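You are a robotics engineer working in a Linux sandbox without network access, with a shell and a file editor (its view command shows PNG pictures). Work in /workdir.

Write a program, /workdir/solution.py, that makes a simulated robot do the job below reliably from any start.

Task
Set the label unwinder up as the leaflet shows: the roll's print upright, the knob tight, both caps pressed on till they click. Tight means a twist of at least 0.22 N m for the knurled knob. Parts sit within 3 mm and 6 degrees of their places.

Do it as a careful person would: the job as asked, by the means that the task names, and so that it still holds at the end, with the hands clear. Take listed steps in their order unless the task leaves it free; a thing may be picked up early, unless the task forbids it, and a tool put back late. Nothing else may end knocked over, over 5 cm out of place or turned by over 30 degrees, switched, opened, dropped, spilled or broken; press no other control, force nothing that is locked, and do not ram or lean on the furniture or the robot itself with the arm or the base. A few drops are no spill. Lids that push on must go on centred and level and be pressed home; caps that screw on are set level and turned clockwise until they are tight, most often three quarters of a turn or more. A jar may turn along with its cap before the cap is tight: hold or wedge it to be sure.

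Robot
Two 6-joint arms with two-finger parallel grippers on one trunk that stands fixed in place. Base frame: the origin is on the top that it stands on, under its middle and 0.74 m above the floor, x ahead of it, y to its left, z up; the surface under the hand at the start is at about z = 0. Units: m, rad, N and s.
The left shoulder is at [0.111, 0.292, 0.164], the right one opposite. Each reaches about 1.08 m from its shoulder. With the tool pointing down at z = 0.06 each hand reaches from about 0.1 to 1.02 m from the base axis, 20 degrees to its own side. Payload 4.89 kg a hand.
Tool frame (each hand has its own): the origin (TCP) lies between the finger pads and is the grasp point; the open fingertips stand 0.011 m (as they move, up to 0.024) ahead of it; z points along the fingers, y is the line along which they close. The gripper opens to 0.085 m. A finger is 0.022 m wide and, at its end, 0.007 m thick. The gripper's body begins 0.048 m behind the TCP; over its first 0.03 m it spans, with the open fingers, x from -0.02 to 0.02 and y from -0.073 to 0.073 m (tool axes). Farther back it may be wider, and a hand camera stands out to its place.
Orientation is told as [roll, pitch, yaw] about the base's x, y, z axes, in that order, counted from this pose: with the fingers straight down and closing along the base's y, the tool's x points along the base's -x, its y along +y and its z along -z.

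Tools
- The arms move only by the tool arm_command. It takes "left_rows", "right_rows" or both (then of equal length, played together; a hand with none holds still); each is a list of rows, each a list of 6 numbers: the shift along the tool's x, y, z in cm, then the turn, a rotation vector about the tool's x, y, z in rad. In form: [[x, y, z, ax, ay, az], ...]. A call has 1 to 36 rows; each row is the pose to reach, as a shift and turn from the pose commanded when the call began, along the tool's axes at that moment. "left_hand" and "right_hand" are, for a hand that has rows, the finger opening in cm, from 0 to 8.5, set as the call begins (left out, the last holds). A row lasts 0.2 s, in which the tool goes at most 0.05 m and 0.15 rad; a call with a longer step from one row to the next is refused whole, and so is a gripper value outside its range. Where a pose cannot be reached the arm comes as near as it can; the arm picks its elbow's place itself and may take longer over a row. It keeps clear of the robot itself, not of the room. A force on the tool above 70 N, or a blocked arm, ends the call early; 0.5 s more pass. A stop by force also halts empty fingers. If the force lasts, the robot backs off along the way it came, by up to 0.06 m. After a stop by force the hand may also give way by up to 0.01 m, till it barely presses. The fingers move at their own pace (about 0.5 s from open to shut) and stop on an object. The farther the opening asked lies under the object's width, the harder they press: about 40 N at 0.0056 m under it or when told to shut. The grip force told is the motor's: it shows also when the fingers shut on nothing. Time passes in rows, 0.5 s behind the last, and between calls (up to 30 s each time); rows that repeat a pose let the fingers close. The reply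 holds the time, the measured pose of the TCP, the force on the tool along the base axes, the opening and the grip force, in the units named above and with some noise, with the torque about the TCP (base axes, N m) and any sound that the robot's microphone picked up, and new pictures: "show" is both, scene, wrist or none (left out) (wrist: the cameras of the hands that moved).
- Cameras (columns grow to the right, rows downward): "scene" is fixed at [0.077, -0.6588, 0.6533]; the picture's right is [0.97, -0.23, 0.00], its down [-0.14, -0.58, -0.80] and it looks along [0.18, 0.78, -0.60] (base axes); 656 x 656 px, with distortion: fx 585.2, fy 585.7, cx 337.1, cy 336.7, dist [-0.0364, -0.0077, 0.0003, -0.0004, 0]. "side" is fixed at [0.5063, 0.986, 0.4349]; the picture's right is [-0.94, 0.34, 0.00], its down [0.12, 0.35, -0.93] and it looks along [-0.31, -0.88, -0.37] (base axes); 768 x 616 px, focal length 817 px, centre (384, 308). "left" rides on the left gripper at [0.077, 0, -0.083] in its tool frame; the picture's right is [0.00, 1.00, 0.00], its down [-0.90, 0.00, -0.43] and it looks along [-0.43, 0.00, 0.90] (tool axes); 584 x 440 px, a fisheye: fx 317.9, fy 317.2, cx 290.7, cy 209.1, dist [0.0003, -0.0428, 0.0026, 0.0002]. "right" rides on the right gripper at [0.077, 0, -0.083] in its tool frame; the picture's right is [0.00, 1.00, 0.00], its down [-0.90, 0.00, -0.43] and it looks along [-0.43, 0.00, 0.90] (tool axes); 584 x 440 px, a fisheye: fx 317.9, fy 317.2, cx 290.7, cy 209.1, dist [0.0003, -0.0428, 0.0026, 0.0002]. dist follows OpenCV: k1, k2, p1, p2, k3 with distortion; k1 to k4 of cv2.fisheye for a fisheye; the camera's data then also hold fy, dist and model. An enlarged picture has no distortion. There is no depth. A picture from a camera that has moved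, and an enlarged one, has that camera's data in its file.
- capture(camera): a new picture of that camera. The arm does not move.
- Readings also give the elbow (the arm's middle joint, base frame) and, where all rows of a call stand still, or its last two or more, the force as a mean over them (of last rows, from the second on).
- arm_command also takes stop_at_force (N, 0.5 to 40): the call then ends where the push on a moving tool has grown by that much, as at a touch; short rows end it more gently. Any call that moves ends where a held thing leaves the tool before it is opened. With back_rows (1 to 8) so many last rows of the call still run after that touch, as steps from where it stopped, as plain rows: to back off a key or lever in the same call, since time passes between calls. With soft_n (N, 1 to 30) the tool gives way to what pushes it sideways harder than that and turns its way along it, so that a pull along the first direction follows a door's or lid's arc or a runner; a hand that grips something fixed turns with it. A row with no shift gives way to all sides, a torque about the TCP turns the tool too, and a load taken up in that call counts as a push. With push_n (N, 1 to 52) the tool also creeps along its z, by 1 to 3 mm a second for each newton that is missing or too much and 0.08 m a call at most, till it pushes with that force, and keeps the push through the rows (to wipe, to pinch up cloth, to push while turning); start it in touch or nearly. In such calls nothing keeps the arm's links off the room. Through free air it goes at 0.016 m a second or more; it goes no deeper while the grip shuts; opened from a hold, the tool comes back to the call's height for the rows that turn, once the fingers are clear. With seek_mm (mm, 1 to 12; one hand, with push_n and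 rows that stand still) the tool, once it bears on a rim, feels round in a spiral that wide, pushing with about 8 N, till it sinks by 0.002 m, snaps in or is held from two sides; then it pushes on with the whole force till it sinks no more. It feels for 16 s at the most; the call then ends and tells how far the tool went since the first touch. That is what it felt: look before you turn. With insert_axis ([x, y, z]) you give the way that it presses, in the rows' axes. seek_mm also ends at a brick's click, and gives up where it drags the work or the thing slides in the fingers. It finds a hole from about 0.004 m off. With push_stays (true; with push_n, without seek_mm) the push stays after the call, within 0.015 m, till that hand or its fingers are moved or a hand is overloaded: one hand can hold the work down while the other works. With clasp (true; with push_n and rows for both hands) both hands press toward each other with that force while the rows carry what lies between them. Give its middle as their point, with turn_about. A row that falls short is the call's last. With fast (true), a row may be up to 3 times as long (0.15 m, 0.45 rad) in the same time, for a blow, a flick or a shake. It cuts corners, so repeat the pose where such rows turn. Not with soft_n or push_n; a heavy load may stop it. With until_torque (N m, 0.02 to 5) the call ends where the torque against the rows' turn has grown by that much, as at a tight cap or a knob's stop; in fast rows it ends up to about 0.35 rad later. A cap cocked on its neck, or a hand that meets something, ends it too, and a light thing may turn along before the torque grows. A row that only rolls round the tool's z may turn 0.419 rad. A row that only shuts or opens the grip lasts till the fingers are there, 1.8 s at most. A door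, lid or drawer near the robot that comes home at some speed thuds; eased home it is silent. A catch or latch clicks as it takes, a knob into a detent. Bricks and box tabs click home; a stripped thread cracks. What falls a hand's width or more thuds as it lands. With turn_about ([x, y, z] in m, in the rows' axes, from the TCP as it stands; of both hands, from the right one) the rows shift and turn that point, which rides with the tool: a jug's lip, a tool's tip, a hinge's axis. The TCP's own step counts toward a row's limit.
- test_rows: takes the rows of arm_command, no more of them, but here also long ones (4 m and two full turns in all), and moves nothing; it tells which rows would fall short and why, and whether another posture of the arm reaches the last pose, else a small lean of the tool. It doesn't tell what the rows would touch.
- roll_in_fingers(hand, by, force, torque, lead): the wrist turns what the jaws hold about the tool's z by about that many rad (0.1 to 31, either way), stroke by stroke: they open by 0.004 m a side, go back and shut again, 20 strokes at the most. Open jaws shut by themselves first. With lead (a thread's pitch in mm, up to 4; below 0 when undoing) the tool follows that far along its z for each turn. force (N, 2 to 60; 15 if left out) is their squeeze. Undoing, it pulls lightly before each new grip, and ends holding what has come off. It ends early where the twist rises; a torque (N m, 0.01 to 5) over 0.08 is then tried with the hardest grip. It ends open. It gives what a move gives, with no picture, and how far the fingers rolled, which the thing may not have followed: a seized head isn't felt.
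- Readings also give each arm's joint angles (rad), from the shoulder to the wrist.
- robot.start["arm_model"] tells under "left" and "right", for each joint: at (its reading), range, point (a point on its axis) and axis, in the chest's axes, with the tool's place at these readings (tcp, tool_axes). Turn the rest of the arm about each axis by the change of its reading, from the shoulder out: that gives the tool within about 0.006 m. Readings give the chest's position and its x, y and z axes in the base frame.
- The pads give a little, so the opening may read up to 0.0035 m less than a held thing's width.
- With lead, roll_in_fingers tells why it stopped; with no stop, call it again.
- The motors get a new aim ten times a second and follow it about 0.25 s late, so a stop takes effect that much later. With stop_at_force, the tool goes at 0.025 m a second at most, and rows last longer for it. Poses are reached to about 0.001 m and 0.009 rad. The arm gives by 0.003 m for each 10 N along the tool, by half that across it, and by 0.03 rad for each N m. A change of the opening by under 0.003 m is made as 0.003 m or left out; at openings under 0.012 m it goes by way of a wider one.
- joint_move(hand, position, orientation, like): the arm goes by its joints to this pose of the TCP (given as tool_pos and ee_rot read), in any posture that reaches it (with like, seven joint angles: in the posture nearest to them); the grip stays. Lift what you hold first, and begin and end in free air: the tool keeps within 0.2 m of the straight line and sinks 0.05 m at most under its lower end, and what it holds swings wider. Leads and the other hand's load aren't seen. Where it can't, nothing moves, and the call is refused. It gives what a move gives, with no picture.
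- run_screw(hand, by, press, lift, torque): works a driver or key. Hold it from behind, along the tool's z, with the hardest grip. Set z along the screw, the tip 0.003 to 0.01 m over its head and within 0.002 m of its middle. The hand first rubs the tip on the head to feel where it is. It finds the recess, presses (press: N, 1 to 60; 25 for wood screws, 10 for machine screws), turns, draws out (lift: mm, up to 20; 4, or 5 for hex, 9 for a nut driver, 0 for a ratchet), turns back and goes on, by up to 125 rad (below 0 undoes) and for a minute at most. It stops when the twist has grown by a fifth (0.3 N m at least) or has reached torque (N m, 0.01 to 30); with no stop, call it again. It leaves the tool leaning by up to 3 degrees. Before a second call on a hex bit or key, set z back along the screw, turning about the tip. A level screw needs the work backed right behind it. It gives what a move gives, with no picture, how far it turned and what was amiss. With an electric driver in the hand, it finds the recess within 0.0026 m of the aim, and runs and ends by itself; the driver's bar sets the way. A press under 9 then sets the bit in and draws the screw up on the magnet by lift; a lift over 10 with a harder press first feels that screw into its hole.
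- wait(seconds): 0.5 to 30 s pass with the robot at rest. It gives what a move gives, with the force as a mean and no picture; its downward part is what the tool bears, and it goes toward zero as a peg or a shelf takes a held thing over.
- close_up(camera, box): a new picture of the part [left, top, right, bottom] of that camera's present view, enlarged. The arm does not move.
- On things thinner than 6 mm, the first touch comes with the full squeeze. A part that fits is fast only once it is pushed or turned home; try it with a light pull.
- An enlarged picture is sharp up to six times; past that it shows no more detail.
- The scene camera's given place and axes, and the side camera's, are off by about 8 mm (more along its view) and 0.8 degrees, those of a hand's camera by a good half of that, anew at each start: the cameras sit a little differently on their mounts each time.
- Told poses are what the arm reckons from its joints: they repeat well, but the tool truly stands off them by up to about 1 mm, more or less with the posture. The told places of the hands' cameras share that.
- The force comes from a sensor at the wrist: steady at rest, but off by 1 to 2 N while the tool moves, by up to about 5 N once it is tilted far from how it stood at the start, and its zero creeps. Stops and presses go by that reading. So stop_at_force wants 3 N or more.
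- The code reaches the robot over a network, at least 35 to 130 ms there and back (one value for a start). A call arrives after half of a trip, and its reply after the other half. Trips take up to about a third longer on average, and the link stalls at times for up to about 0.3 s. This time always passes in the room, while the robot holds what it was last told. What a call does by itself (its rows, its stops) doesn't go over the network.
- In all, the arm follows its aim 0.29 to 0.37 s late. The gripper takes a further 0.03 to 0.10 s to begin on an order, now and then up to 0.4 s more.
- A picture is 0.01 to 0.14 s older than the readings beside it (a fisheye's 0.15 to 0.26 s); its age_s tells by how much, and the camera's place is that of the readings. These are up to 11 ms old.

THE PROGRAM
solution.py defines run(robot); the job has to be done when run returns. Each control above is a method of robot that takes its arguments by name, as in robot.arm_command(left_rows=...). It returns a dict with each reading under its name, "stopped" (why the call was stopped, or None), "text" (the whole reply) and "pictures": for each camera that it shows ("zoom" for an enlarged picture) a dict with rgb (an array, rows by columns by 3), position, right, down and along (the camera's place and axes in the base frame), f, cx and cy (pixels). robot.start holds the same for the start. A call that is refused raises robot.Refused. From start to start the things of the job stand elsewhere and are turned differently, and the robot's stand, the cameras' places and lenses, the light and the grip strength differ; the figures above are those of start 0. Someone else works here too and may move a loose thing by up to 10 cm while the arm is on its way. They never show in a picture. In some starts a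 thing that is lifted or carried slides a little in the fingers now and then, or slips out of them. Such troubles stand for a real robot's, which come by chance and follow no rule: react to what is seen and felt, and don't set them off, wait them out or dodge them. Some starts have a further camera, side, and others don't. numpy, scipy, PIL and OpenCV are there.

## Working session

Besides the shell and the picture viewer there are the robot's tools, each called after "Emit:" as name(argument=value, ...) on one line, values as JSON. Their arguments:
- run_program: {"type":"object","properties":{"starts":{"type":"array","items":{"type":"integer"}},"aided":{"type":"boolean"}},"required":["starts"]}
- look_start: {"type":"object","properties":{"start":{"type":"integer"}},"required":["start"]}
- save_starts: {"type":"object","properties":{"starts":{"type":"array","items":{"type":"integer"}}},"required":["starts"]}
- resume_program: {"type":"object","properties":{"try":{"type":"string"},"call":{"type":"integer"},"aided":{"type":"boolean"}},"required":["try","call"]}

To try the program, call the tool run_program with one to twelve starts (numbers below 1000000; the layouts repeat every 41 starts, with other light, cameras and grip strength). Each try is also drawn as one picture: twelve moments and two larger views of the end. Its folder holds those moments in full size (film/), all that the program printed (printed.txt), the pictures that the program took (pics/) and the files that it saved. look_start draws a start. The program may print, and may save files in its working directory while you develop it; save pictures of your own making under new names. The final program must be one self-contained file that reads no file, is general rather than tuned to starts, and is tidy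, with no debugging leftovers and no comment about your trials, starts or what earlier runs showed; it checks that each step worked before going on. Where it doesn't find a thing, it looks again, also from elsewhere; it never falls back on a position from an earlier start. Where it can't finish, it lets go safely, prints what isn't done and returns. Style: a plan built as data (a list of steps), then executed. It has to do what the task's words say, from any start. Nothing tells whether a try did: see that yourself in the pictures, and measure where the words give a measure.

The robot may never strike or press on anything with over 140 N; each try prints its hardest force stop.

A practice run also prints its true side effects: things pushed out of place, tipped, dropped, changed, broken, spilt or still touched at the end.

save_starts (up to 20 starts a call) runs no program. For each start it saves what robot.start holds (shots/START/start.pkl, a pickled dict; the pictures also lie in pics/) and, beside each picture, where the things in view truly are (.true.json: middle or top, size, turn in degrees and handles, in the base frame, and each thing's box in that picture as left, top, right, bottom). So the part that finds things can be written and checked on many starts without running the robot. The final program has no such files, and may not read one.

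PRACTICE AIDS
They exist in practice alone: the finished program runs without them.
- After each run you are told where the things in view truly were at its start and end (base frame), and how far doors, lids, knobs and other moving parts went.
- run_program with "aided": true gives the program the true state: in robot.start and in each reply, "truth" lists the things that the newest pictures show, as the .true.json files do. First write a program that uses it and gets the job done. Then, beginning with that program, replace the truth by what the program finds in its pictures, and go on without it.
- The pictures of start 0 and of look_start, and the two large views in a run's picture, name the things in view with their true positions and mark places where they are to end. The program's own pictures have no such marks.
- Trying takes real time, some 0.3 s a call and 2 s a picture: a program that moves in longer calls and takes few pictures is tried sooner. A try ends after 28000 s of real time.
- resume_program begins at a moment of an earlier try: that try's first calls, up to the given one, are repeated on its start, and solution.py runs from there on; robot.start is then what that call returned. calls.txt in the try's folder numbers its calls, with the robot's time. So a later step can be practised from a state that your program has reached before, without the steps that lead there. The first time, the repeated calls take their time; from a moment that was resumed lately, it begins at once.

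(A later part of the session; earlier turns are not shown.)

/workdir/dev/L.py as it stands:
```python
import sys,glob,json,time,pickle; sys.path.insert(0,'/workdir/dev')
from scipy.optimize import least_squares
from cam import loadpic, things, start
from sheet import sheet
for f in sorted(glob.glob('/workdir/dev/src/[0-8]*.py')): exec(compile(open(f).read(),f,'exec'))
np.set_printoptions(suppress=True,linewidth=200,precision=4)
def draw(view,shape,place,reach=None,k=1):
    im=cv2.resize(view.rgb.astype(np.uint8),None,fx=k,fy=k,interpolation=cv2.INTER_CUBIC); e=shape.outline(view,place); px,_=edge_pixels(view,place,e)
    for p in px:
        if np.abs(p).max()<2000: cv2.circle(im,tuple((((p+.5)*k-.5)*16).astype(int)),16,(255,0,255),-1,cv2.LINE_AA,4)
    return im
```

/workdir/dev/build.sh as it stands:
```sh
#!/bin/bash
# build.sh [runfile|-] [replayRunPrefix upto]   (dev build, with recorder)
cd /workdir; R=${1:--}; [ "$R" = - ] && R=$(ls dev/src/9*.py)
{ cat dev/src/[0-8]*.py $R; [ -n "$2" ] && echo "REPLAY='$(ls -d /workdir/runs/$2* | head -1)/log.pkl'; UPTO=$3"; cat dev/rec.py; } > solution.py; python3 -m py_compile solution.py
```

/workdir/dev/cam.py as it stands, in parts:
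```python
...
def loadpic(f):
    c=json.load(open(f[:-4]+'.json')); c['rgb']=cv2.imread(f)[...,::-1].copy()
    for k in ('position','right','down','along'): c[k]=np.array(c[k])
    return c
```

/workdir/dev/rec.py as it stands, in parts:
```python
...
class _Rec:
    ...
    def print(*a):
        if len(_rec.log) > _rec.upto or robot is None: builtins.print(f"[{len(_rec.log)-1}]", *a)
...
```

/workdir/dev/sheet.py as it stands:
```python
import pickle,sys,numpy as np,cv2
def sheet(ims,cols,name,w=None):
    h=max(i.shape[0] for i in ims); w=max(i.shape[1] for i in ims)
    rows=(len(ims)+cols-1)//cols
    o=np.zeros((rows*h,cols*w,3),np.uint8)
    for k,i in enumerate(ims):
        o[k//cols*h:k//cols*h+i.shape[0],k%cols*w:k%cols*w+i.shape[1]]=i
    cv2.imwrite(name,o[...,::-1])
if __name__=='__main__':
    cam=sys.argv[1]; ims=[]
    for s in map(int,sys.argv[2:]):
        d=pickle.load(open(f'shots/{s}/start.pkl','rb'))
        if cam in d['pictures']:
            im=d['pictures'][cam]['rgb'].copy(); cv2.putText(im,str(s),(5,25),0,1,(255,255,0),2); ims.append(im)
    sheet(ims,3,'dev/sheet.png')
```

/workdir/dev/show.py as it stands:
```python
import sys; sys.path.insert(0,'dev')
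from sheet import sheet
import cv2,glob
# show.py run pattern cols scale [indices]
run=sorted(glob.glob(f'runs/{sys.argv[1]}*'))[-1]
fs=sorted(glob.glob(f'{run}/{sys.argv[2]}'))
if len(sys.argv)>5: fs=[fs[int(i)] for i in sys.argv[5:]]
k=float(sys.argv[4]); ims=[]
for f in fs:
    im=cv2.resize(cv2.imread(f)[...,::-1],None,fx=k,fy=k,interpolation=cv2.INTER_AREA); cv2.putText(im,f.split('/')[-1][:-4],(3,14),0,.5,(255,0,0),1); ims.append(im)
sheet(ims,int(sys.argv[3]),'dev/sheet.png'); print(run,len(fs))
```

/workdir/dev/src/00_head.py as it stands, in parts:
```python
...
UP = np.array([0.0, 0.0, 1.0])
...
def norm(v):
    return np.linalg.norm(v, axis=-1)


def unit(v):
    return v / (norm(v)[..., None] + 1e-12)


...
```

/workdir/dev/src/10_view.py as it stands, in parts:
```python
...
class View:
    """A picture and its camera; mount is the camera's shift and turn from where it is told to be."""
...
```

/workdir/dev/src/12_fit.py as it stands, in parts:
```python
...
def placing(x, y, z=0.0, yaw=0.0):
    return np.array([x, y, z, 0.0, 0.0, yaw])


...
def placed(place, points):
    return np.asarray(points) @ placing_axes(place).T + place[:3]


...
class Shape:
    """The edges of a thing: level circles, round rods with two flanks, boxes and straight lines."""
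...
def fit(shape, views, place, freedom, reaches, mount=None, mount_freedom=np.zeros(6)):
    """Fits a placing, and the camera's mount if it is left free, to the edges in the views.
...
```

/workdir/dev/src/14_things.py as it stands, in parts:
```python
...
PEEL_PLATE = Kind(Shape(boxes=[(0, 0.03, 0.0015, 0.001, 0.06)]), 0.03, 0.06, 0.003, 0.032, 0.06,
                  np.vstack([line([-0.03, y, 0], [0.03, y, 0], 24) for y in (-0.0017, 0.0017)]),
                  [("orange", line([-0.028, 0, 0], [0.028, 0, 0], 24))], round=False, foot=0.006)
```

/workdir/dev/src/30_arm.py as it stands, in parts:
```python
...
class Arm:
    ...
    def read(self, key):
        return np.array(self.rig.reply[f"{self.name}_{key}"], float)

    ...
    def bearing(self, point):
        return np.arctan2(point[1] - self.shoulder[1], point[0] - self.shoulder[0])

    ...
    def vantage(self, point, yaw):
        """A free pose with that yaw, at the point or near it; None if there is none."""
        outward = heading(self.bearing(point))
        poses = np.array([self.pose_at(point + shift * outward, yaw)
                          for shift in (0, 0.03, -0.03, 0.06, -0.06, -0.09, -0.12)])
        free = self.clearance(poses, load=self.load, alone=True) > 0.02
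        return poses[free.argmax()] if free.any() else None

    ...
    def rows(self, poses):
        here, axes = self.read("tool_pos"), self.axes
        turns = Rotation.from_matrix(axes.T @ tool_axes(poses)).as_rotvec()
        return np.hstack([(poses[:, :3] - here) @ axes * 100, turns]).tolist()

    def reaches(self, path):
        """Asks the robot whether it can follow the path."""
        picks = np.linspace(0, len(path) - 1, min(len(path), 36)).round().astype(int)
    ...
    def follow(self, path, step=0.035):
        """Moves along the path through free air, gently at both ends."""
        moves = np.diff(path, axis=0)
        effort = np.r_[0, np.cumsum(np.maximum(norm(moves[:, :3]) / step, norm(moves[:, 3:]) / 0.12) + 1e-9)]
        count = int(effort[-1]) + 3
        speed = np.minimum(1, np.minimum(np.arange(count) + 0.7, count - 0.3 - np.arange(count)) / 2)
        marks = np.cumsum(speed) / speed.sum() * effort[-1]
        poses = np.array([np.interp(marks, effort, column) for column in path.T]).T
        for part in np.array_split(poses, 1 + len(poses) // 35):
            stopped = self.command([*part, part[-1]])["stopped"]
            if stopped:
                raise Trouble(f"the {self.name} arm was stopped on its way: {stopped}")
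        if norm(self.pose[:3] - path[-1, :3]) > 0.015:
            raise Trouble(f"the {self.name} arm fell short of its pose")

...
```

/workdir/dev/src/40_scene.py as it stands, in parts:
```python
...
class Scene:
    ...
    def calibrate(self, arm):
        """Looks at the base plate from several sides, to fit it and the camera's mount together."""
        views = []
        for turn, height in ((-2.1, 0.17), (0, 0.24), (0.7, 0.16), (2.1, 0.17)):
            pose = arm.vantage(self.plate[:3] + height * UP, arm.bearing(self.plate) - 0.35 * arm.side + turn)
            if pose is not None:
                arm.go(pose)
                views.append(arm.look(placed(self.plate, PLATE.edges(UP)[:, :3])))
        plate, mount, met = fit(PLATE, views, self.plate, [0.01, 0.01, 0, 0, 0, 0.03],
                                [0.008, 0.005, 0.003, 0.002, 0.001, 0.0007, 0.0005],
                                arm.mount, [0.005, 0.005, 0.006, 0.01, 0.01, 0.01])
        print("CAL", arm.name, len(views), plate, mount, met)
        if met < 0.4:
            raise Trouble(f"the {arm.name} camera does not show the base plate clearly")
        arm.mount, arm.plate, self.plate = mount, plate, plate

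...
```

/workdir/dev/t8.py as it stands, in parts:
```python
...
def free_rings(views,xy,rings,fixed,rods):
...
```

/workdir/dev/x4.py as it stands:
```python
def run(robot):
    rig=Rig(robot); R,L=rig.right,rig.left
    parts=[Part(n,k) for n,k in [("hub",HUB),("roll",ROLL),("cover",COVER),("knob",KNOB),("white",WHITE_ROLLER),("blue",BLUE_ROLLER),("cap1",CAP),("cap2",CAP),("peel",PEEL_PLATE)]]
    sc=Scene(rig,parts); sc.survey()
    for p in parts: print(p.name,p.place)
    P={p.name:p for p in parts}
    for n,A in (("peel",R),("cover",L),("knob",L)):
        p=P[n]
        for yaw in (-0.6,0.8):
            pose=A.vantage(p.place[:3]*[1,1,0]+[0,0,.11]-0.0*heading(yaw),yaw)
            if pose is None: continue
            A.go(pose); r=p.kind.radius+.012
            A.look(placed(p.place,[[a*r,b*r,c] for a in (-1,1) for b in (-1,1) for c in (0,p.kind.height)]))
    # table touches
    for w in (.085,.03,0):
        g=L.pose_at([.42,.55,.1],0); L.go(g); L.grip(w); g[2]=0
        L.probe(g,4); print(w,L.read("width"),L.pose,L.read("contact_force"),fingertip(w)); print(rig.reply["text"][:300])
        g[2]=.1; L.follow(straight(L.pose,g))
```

Emit:
run_program(starts=[0], aided=true)

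```text
start 0: the program ran to its end; ended at 134 s after 75 calls; force stops 0; side effects: none; picture: runs/009_start0/film.png
truly, at the start (base frame, m): hub flange middle [0.144, 0.11, 0.025], turned -95.0 degrees; basil label roll middle [0.249, 0.262, 0.023], turned 13.0 degrees; cover flange middle [0.459, 0.399, 0.009], turned -129.0 degrees; guide roller middle [0.314, -0.133, 0.025], turned -171.0 degrees; guide roller middle [0.479, 0.079, 0.025], turned 1.0 degrees; peel plate middle [0.424, -0.141, 0.036], turned -77.0 degrees; knurled knob middle [0.298, 0.458, 0.009], turned -140.0 degrees; retaining cap middle [0.199, -0.006, 0.008], turned -132.0 degrees; retaining cap middle [0.5, -0.201, 0.008], turned 179.0 degrees; leaflet middle [0.632, 0.089, 0.133], turned -90.0 degrees; plate stand middle [0.424, -0.141, 0.008], turned -77.0 degrees
truly, at the end (base frame, m): hub flange middle [0.144, 0.11, 0.025], turned -95.0 degrees; basil label roll middle [0.249, 0.262, 0.023], turned 13.0 degrees; cover flange middle [0.459, 0.399, 0.009], turned -129.0 degrees; guide roller middle [0.314, -0.133, 0.025], turned -171.0 degrees; guide roller middle [0.479, 0.079, 0.025], turned 1.0 degrees; peel plate middle [0.424, -0.141, 0.036], turned -77.0 degrees; knurled knob middle [0.298, 0.458, 0.009], turned -140.0 degrees; retaining cap middle [0.199, -0.006, 0.008], turned -132.0 degrees; retaining cap middle [0.5, -0.201, 0.008], turned 179.0 degrees; plate stand middle [0.424, -0.141, 0.008], turned -77.0 degrees; leaflet middle [0.632, 0.089, 0.133], turned -90.0 degrees; thick roller middle [0.31, -0.342, 0.03], turned -90.0 degrees
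[53] CAL left 4 [ 0.3345  0.0543  0.      0.      0.     -1.5411] [-0.0016 -0.0025 -0.0063  0.0011  0.0143 -0.0251] 0.7232394366197183
[70] CAL right 4 [ 0.3343  0.0555  0.      0.      0.     -1.5451] [-0.0033 -0.0009  0.0055  0.0024  0.0104 -0.0187] 0.7994350282485876
[70] hub [0.147  0.1077 0.     0.     0.     0.    ]
[70] roll [0.255 0.257 0.    0.    0.    0.   ]
[70] cover [0.4485 0.4012 0.     0.     0.     0.    ]
[70] knob [0.297  0.4547 0.     0.     0.     0.    ]
[70] white [0.48   0.0804 0.     0.     0.     0.    ]
[70] blue [ 0.318  -0.1339  0.      0.      0.      0.    ]
[70] cap1 [ 0.201  -0.0091  0.      0.      0.      0.    ]
[70] cap2 [ 0.498  -0.1946  0.      0.      0.      0.    ]
[70] peel [ 0.4215 -0.1396  0.006   0.      0.      1.84  ]
Traceback (most recent call last):
  File "solution.py", line 940, in run
    try: _run(_rec)
         ~~~~^^^^^^
  File "solution.py", line 888, in run
    A.go(pose); r=p.kind.radius+.012
    ~~~~^^^^^^
  File "solution.py", line 725, in go
    raise NoWay(f"the {self.name} arm finds no clear way")
<run_path>.NoWay: the right arm finds no clear way
```

```bash
cd /workdir; ls runs/009_start0 runs/009_start0/pics | head -60 | tr '\n' ' '; ls -la runs/009_start0/log.pkl; tail -8 runs/009_start0/calls.txt; python3 - <<'E'
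import pickle,numpy as np
log=pickle.load(open('runs/009_start0/log.pkl','rb'))
for n,kw,r in log[-6:]:
    print(n, r['text'][:400] if not isinstance(r,str) else r, r.keys() if n=='test_rows' else '')
E
```

```text
runs/009_start0: calls.txt film film.png log.pkl pics printed.txt solution.py  runs/009_start0/pics: 000_left.json 000_left.png 000_right.json 000_right.png 000_scene.json 000_scene.png 000_side.json 000_side.png 008_right.json 008_right.png 012_right.json 012_right.png 015_right.json 015_right.png 019_right.json 019_right.png 022_right.json 022_right.png 026_right.json 026_right.png 036_left.json 036_left.png 039_left.json 039_left.png 043_left.json 043_left.png 046_left.json 046_left.png 050_left.json 050_left.png 055_zoom.json 055_zoom.png 059_zoom.json 059_zoom.png 062_zoom.json 062_zoom.png 066_zoom.json 066_zoom.png 077_zoom.json 077_zoom.png 080_zoom.json 080_zoom.png 084_zoom.json 084_zoom.png 088_zoom.json 088_zoom.png -rw-r--r-- 1 agent agent 9642744 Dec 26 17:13 runs/009_start0/log.pkl
68 104.8 s test_rows
69 108.5 s arm_command
70 108.6 s close_up
71 133.6 s test_rows
72 133.7 s test_rows
73 133.8 s test_rows
74 133.9 s test_rows
75 133.9 s test_rows
close_up 1.27 times; it has an f, cx and cy of its own 
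test_rows right hand would fall short: row 34, 35, 36 (row 34: joint 6 at its end (1 is at the shoulder); short by 0.004 m and 2.409 rad; another posture of the arm reaches the last pose) dict_keys(['stopped', 'text', 'right hand would fall short', 'truth', 'pictures'])
test_rows right hand would fall short: row 30, 31, 32, 33, 34, 35, 36 (row 30: joint 6 at its end (1 is at the shoulder); short by 0.005 m and 2.391 rad; another posture of the arm reaches the last pose) dict_keys(['stopped', 'text', 'right hand would fall short', 'truth', 'pictures'])
test_rows right hand would fall short: row 34, 35, 36 (row 34: joint 6 at its end (1 is at the shoulder); short by 0.004 m and 2.443 rad; another posture of the arm reaches the last pose) dict_keys(['stopped', 'text', 'right hand would fall short', 'truth', 'pictures'])
test_rows right hand would fall short: row 34, 35, 36 (row 34: joint 6 at its end (1 is at the shoulder); short by 0.006 m and 2.374 rad; another posture of the arm reaches the last pose) dict_keys(['stopped', 'text', 'right hand would fall short', 'truth', 'pictures'])
test_rows right hand would fall short: row 30, 31, 32, 33, 34, 35, 36 (row 30: joint 6 at its end (1 is at the shoulder); short by 0.003 m and 2.426 rad; another posture of the arm reaches the last pose) dict_keys(['stopped', 'text', 'right hand would fall short', 'truth', 'pictures'])
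```

```bash
cd /workdir; python3 - <<'E'
p='/workdir/dev/src/30_arm.py'; s=open(p).read()
s=s.replace('''.as_rotvec()
        return np.hstack''','''.as_rotvec()
        for before, turn in zip(turns, turns[1:]):
            if norm(turn - before) > np.pi:         # past half a turn
                turn -= 2 * np.pi * unit(turn)
        return np.hstack''',1)
s=s.replace("1 + len(poses) // 35","1 + len(poses) // 25")
open(p,'w').write(s)
p='/workdir/dev/src/40_scene.py'; s=open(p).read()
s=s.replace('''        for turn, height in ((-2.1, 0.17), (0, 0.24), (0.7, 0.16), (2.1, 0.17)):
            pose = arm.vantage(self.plate[:3] + height * UP, arm.bearing(self.plate) - 0.35 * arm.side + turn)
''','''        for along, height, turn in ((-0.09, 0.17, -2.1), (0.09, 0.16, -0.7), (-0.07, 0.22, 0.7), (0.09, 0.17, 2.1)):
            point = placed(self.plate, [along, 0, height])
            pose = arm.vantage(point, arm.bearing(point) - 0.35 * arm.side + turn)
''',1)
open(p,'w').write(s)
E
dev/build.sh dev/x4.py
```

```text
(no output)
```

Emit:
run_program(starts=[0], aided=true)

```text
start 0: the program ran to its end; ended at 192 s after 106 calls; force stops 0; side effects: none; picture: runs/010_start0/film.png
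truly, at the start (base frame, m): hub flange middle [0.144, 0.11, 0.025], turned -95.0 degrees; basil label roll middle [0.249, 0.262, 0.023], turned 13.0 degrees; cover flange middle [0.459, 0.399, 0.009], turned -129.0 degrees; guide roller middle [0.314, -0.133, 0.025], turned -171.0 degrees; guide roller middle [0.479, 0.079, 0.025], turned 1.0 degrees; peel plate middle [0.424, -0.141, 0.036], turned -77.0 degrees; knurled knob middle [0.298, 0.458, 0.009], turned -140.0 degrees; retaining cap middle [0.199, -0.006, 0.008], turned -132.0 degrees; retaining cap middle [0.5, -0.201, 0.008], turned 179.0 degrees; leaflet middle [0.632, 0.089, 0.133], turned -90.0 degrees; plate stand middle [0.424, -0.141, 0.008], turned -77.0 degrees
truly, at the end (base frame, m): hub flange middle [0.144, 0.11, 0.025], turned -95.0 degrees; basil label roll middle [0.249, 0.262, 0.023], turned 13.0 degrees; cover flange middle [0.459, 0.399, 0.009], turned -129.0 degrees; guide roller middle [0.314, -0.133, 0.025], turned -171.0 degrees; guide roller middle [0.479, 0.079, 0.025], turned 1.0 degrees; peel plate middle [0.424, -0.141, 0.036], turned -77.0 degrees; knurled knob middle [0.298, 0.458, 0.009], turned -140.0 degrees; retaining cap middle [0.199, -0.006, 0.008], turned -132.0 degrees; retaining cap middle [0.5, -0.201, 0.008], turned 179.0 degrees; plate stand middle [0.424, -0.141, 0.008], turned -77.0 degrees; thick roller middle [0.31, -0.342, 0.03], turned -90.0 degrees; thumb nut middle [0.435, -0.415, 0.009], turned -90.0 degrees; thinnest roller middle [0.31, -0.4, 0.03], turned -90.0 degrees; leaflet middle [0.632, 0.089, 0.133], turned -90.0 degrees; roller rack middle [0.31, -0.43, 0.017], turned -90.0 degrees; thickest roller middle [0.31, -0.458, 0.03], turned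 -90.0 degrees
[54] CAL left 4 [ 0.3345  0.0544  0.      0.      0.     -1.5732] [ 0.0016 -0.0031 -0.0056 -0.0005 -0.0013  0.0034] 0.6558533145275035
[71] CAL right 4 [ 0.3343  0.0554  0.      0.      0.     -1.5698] [-0.0017 -0.0006  0.0056  0.0046  0.0012  0.0038] 0.6751954513148543
[71] hub [0.144  0.1094 0.     0.     0.     0.    ]
[71] roll [0.249  0.2596 0.     0.     0.     0.    ]
[71] cover [0.4575 0.3987 0.     0.     0.     0.    ]
[71] knob [0.297  0.4557 0.     0.     0.     0.    ]
[71] white [0.477  0.0798 0.     0.     0.     0.    ]
[71] blue [ 0.312  -0.1334  0.      0.      0.      0.    ]
[71] cap1 [ 0.1995 -0.0055  0.      0.      0.      0.    ]
[71] cap2 [ 0.4965 -0.2004  0.      0.      0.      0.    ]
[71] peel [ 0.4215 -0.1414  0.006   0.      0.      1.76  ]
[95] 0.085 0.0853 [ 0.4204  0.5505  0.0108  0.     -0.002 ] [0.5 0.8 1.3] 0.009485291572495998
[95] time: 173.0
left_tool_pos: [0.4204, 0.5505, 0.0108]
left_ee_rot: [0.004, -0.002, 0.0]
left_contact_force: [0.5, 0.8, 1.3]
left_wrist_torque: [-0.11, 0.0, 0.02]
left_width: 0.0853
left_grasp_force: 0.6
left_joint angles: [-0.703, 0.122, 0.0, 2.464, 2.592, 1.573, -0.703]
left_elbow: [0.104, 0.448, 0.5
[100] 0.03 0.0303 [ 0.42    0.5503  0.0234  0.     -0.001 ] [0.9 0.4 1.7] 0.0230245481909493
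[100] time: 181.6
left_tool_pos: [0.42, 0.5503, 0.0234]
left_ee_rot: [0.004, -0.001, 0.0]
left_contact_force: [0.9, 0.4, 1.7]
left_wrist_torque: [-0.06, 0.08, 0.01]
left_width: 0.0303
left_grasp_force: 0.1
left_joint angles: [-0.703, 0.084, 0.0, 2.454, 2.539, 1.573, -0.703]
left_elbow: [0.091, 0.438, 0.58
[105] 0 0.0 [ 0.4205  0.5507  0.0236 -0.      0.005 ] [0.8 0.5 1.6] 0.023822090774627432
[105] time: 190.3
left_tool_pos: [0.4205, 0.5507, 0.0236]
left_ee_rot: [0.005, 0.005, 0.0]
left_contact_force: [0.8, 0.5, 1.6]
left_wrist_torque: [-0.04, 0.01, 0.0]
left_width: 0.0
left_grasp_force: 29.1
left_joint angles: [-0.7, 0.086, 0.0, 2.449, 2.532, 1.58, -0.7]
left_elbow: [0.0921, 0.4379, 0.5881]
r
```

```bash
cd /workdir; python3 dev/show.py 010 'pics/*zoom.png' 3 0.8 8 9 10 11 12 13
```

```text
runs/010_start0 6
```

View /workdir/dev/sheet.png

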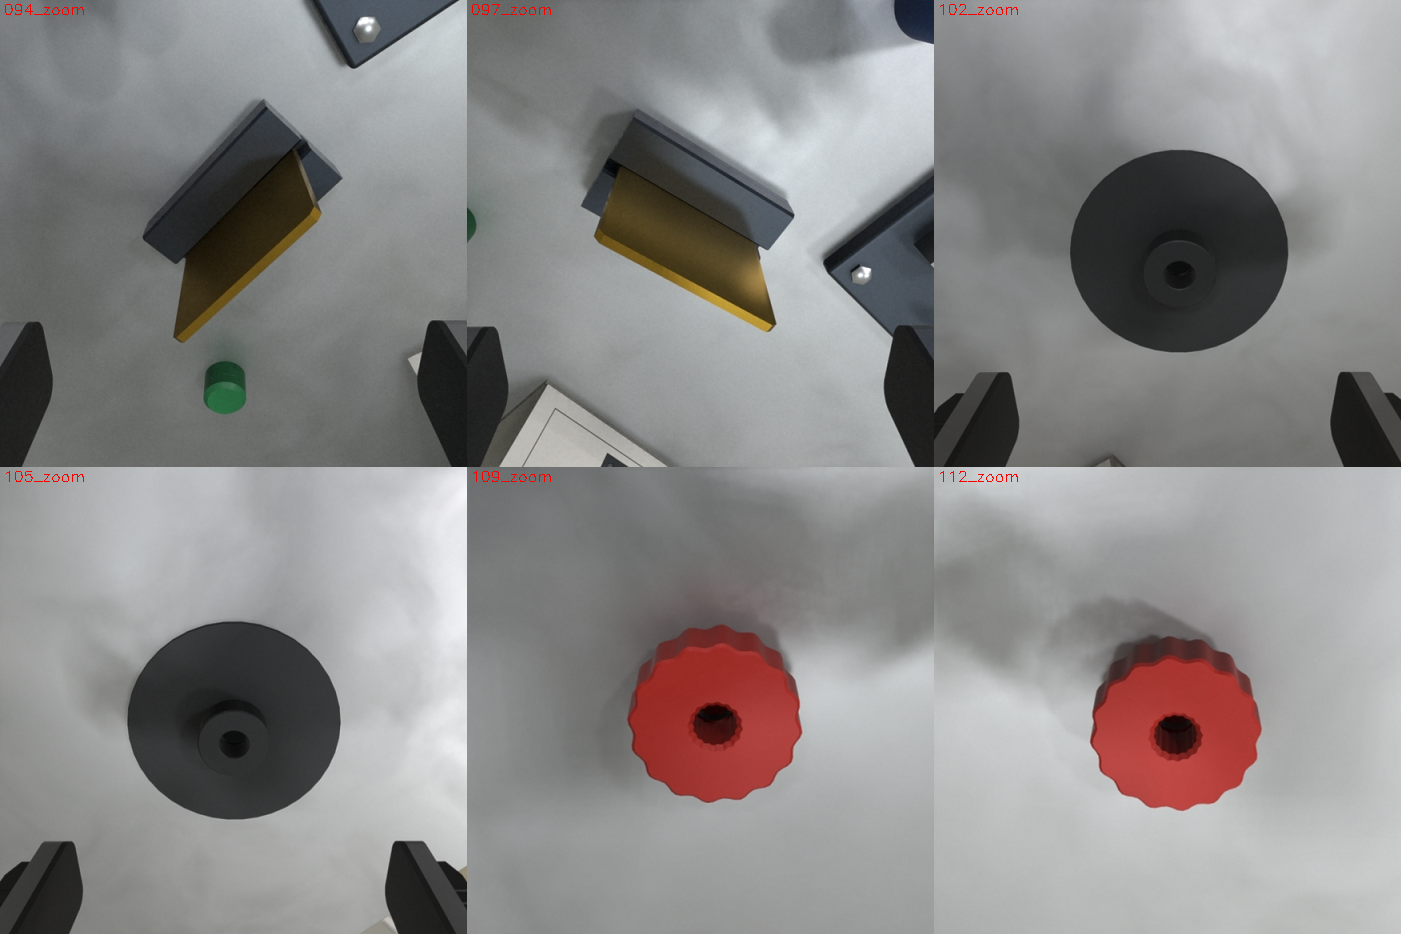

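```bash
cd /workdir; cat > dev/t11.py <<'E'
from L import *
from t8 import free_rings
mL=np.array([0.0016,-0.0031,-0.0056,-0.0005,-0.0013,0.0034]); mR=np.array([-0.0017,-0.0006,0.0056,0.0046,0.0012,0.0038])
Z=lambda m,*ns:[View(loadpic(f'runs/010_start0/pics/{n}_zoom.png'),m) for n in ns]
ims=[free_rings(Z(mL,'102','105'),(.459,.399),[(50,3),(15.5,18),(6.6,18),(16,3)],0,[(0,0,.0155,.003,.017)]),
 free_rings(Z(mL,'109','112'),(.298,.458),[(16.3,17),(5.1,17),(4.2,16)],0,[])]
V=Z(mR,'094','097')
for w in (.0012,.0015,.002):
  S=Shape(boxes=[(0,.0295,w,.001,.06)])
  p,_,q=fit(S,V,placing(.4215,-.1414,.006,1.76),[.005,.005,.001,0.02,0,.1],[.004,.002,.001,.0005,.0003]); print(p,q)
for v in V:
  p1,_,q=fit(PEEL_PLATE.shape,[v],placing(.4215,-.1414,.006,1.76),[.005,.005,0,0,0,.1],[.004,.002,.001,.0005]); print(p1,q)
ims.append(draw(V[0],PEEL_PLATE.shape,p))
sheet(ims,3,'dev/sheet.png')
E
python3 dev/t11.py
```

```text
Traceback (most recent call last):
  File "/workdir/dev/t11.py", line 5, in <module>
    ims=[free_rings(Z(mL,'102','105'),(.459,.399),[(50,3),(15.5,18),(6.6,18),(16,3)],0,[(0,0,.0155,.003,.017)]),
         ~~~~~~~~~~^^^^^^^^^^^^^^^^^^^^^^^^^^^^^^^^^^^^^^^^^^^^^^^^^^^^^^^^^^^^^^^^^^^^^^^^^^^^^^^^^^^^^^^^^^^^
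  File "/workdir/dev/t8.py", line 12, in free_rings
    e=ring(r,z,48); e=e[S.in_sight(e[:,:3],v.position-p[:3])]; f,px,ac=nearest_edges(v,p,e,reach)
                                                                       ~~~~~~~~~~~~~^^^^^^^^^^^^^
  File "/workdir/dev/src/12_fit.py", line 84, in nearest_edges
    profile = sum(view.sample(grid + shift * along[:, None]) for shift in (-2, -1, 0, 1, 2)) / 5
              ~~~^^^^^^^^^^^^^^^^^^^^^^^^^^^^^^^^^^^^^^^^^^^^^^^^^^^^^^^^^^^^^^^^^^^^^^^^^^^
  File "/workdir/dev/src/12_fit.py", line 84, in <genexpr>
    profile = sum(view.sample(grid + shift * along[:, None]) for shift in (-2, -1, 0, 1, 2)) / 5
                  ~~~~~~~~~~~^^^^^^^^^^^^^^^^^^^^^^^^^^^^^^^
  File "/workdir/dev/src/10_view.py", line 46, in sample
    colours = cv2.remap(image, grid[..., 0], grid[..., 1], cv2.INTER_LINEAR, borderMode=cv2.BORDER_REPLICATE)
cv2.error: OpenCV(4.12.0) /io/opencv/modules/imgproc/src/imgwarp.cpp:1703: error: (-215:Assertion failed) !_map1.empty() in function 'remap'
```

View /workdir/dev/sheet.png

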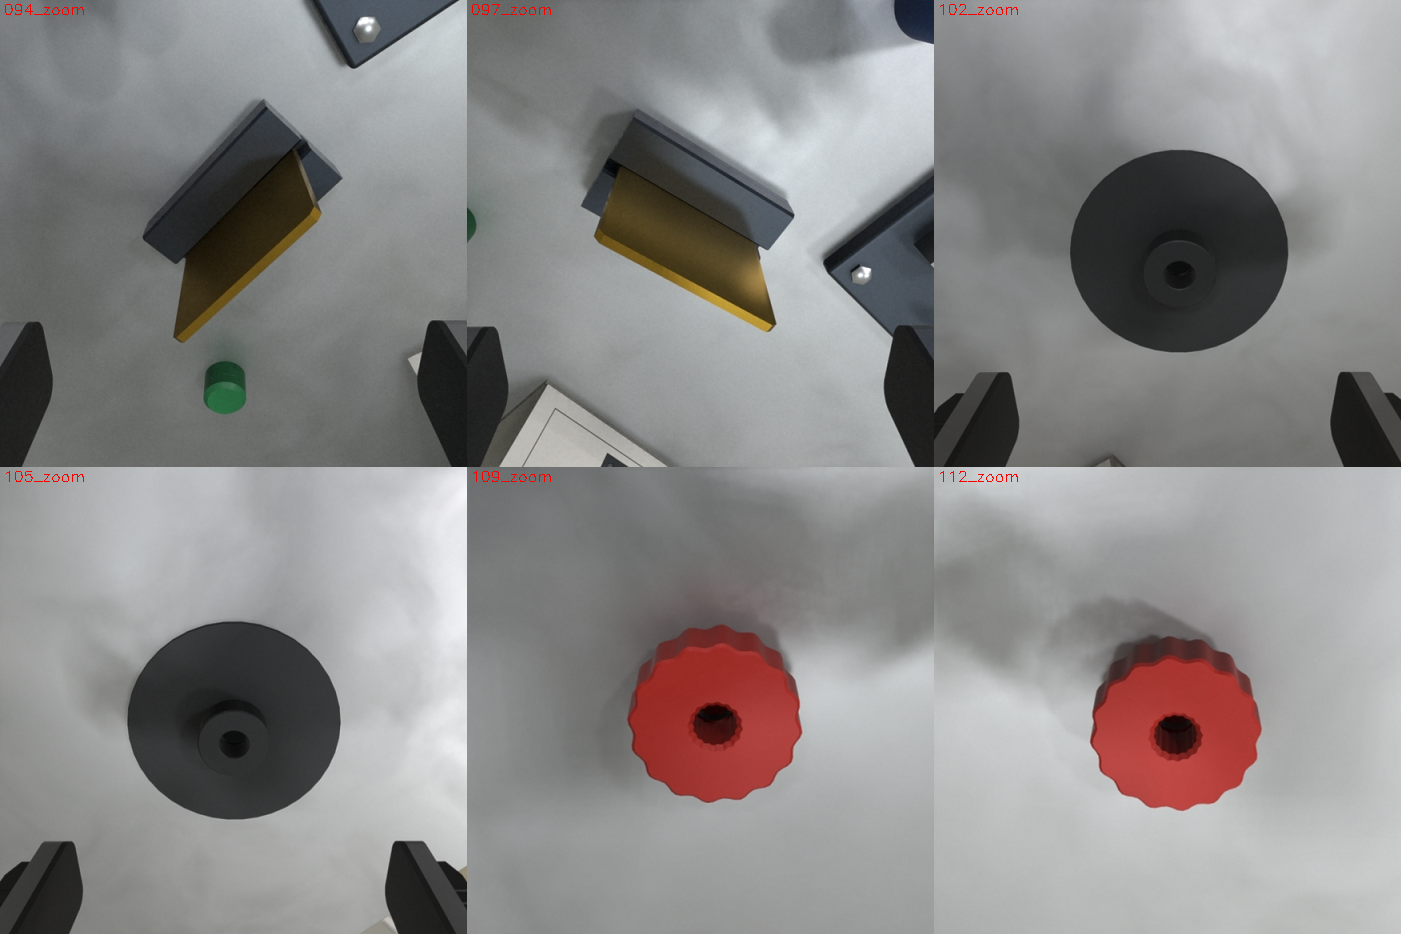

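```bash
cd /workdir; sed -i 's/\[(0,0,.0155,.003,.017)\]/[(0,0,.0135,.003,.017)]/' dev/t11.py; python3 dev/t11.py
```

```text
Traceback (most recent call last):
  File "/workdir/dev/t11.py", line 5, in <module>
    ims=[free_rings(Z(mL,'102','105'),(.459,.399),[(50,3),(15.5,18),(6.6,18),(16,3)],0,[(0,0,.0135,.003,.017)]),
         ~~~~~~~~~~^^^^^^^^^^^^^^^^^^^^^^^^^^^^^^^^^^^^^^^^^^^^^^^^^^^^^^^^^^^^^^^^^^^^^^^^^^^^^^^^^^^^^^^^^^^^
  File "/workdir/dev/t8.py", line 12, in free_rings
    e=ring(r,z,48); e=e[S.in_sight(e[:,:3],v.position-p[:3])]; f,px,ac=nearest_edges(v,p,e,reach)
                                                                       ~~~~~~~~~~~~~^^^^^^^^^^^^^
  File "/workdir/dev/src/12_fit.py", line 84, in nearest_edges
    profile = sum(view.sample(grid + shift * along[:, None]) for shift in (-2, -1, 0, 1, 2)) / 5
              ~~~^^^^^^^^^^^^^^^^^^^^^^^^^^^^^^^^^^^^^^^^^^^^^^^^^^^^^^^^^^^^^^^^^^^^^^^^^^^
  File "/workdir/dev/src/12_fit.py", line 84, in <genexpr>
    profile = sum(view.sample(grid + shift * along[:, None]) for shift in (-2, -1, 0, 1, 2)) / 5
                  ~~~~~~~~~~~^^^^^^^^^^^^^^^^^^^^^^^^^^^^^^^
  File "/workdir/dev/src/10_view.py", line 46, in sample
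    colours = cv2.remap(image, grid[..., 0], grid[..., 1], cv2.INTER_LINEAR, borderMode=cv2.BORDER_REPLICATE)
cv2.error: OpenCV(4.12.0) /io/opencv/modules/imgproc/src/imgwarp.cpp:1703: error: (-215:Assertion failed) !_map1.empty() in function 'remap'
```

```bash
cd /workdir; sed -i 's/\[(0,0,.0135,.003,.017)\]/[(0,0,.0135,.003,.012)]/' dev/t11.py; python3 dev/t11.py
```

```text
[0.4591 0.3987] [[50.06, 1.69], [15.72, 15.66], [6.64, 16.53], [16.07, 2.7]] [48, 46, 45, 28, 48, 41, 48, 24]
[0.2976 0.4573] [[16.37, 16.98], [5.2, 16.7], [4.2, 15.7]] [35, 48, 48, 32, 46, 48]
[ 0.423  -0.1402  0.0049 -0.0049  0.      1.7282] 0.225
[ 0.4216 -0.1416  0.0068  0.0045  0.      1.7294] 0.2375
[ 0.4207 -0.1418  0.0069  0.0119  0.      1.7227] 0.2857142857142857
[ 0.4219 -0.1397  0.006   0.      0.      1.7454] 0.375
[ 0.421  -0.1418  0.006   0.      0.      1.8001] 0.65
```

```bash
cd /workdir; python3 dev/show.py 004 'pics/*zoom.png' 4 0.6; cat runs/004_start0/solution.py | tail -25
```

```text
runs/004_start0 12
    def brief(s,h):
        r=s.r; print(h,'t',r['time'],r[h+'_tool_pos'],r[h+'_ee_rot'],'F',r[h+'_contact_force'],'T',r[h+'_wrist_torque'],'w',r[h+'_width'],r[h+'_grasp_force'],'stop',r['stopped'],[l for l in r['text'].split('\n') if not l.startswith(('left','right','chest','time'))])
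    def zoom(s,h,P,half):
        p,R=s.pose(h); c=p+R@[.077,0,-.083]
        ax=np.array([R@[0,1,0],R@[-.902,0,-.431],R@[-.431,0,.902]]); d=ax@(np.array(P)-c)
        r=np.hypot(d[0],d[1])+1e-9; th=np.arctan2(r,d[2]); u,v=292+318*th*d[0]/r,215+318*th*d[1]/r
        w=318*half/np.linalg.norm(d)
        return s.robot.close_up(camera=h,box=[int(max(0,u-w)),int(max(0,v-w)),int(min(584,u+w)),int(min(440,v+w))])['pictures']['zoom']
def run(robot):
    b=Bot(robot)
    def T(h,p,R):
        t=b.test(h,p,R); print(h,p,{k:v for k,v in t.items() if k not in('pictures',)})
    T('left',[.3,.42,.1],down())
    T('left',[.2,.42,.03],down())
    T('right',[0,0,.03],down())
    T('right',[.077,0,.01],down(np.pi*.8))
    T('right',[.4,.3,.01],down())
    T('right',[.2,.6,.01],down())
    b.move('left',[.3,.65,.35],down())
    for k,(x,y,yaw) in enumerate([(.36,.07,0),(.3,.02,np.pi/2),(.3,.12,-np.pi/2),(.25,.07,-2.6)]):
        b.move('right',[x,y,.2],down(yaw)); b.brief('right')
        robot.capture(camera='right')
        b.zoom('right',[.31,.07,0.02],.17)
        b.zoom('right',[.31,.14,0.05],.06)
        b.zoom('right',[.31,-.0,0.03],.08)
```

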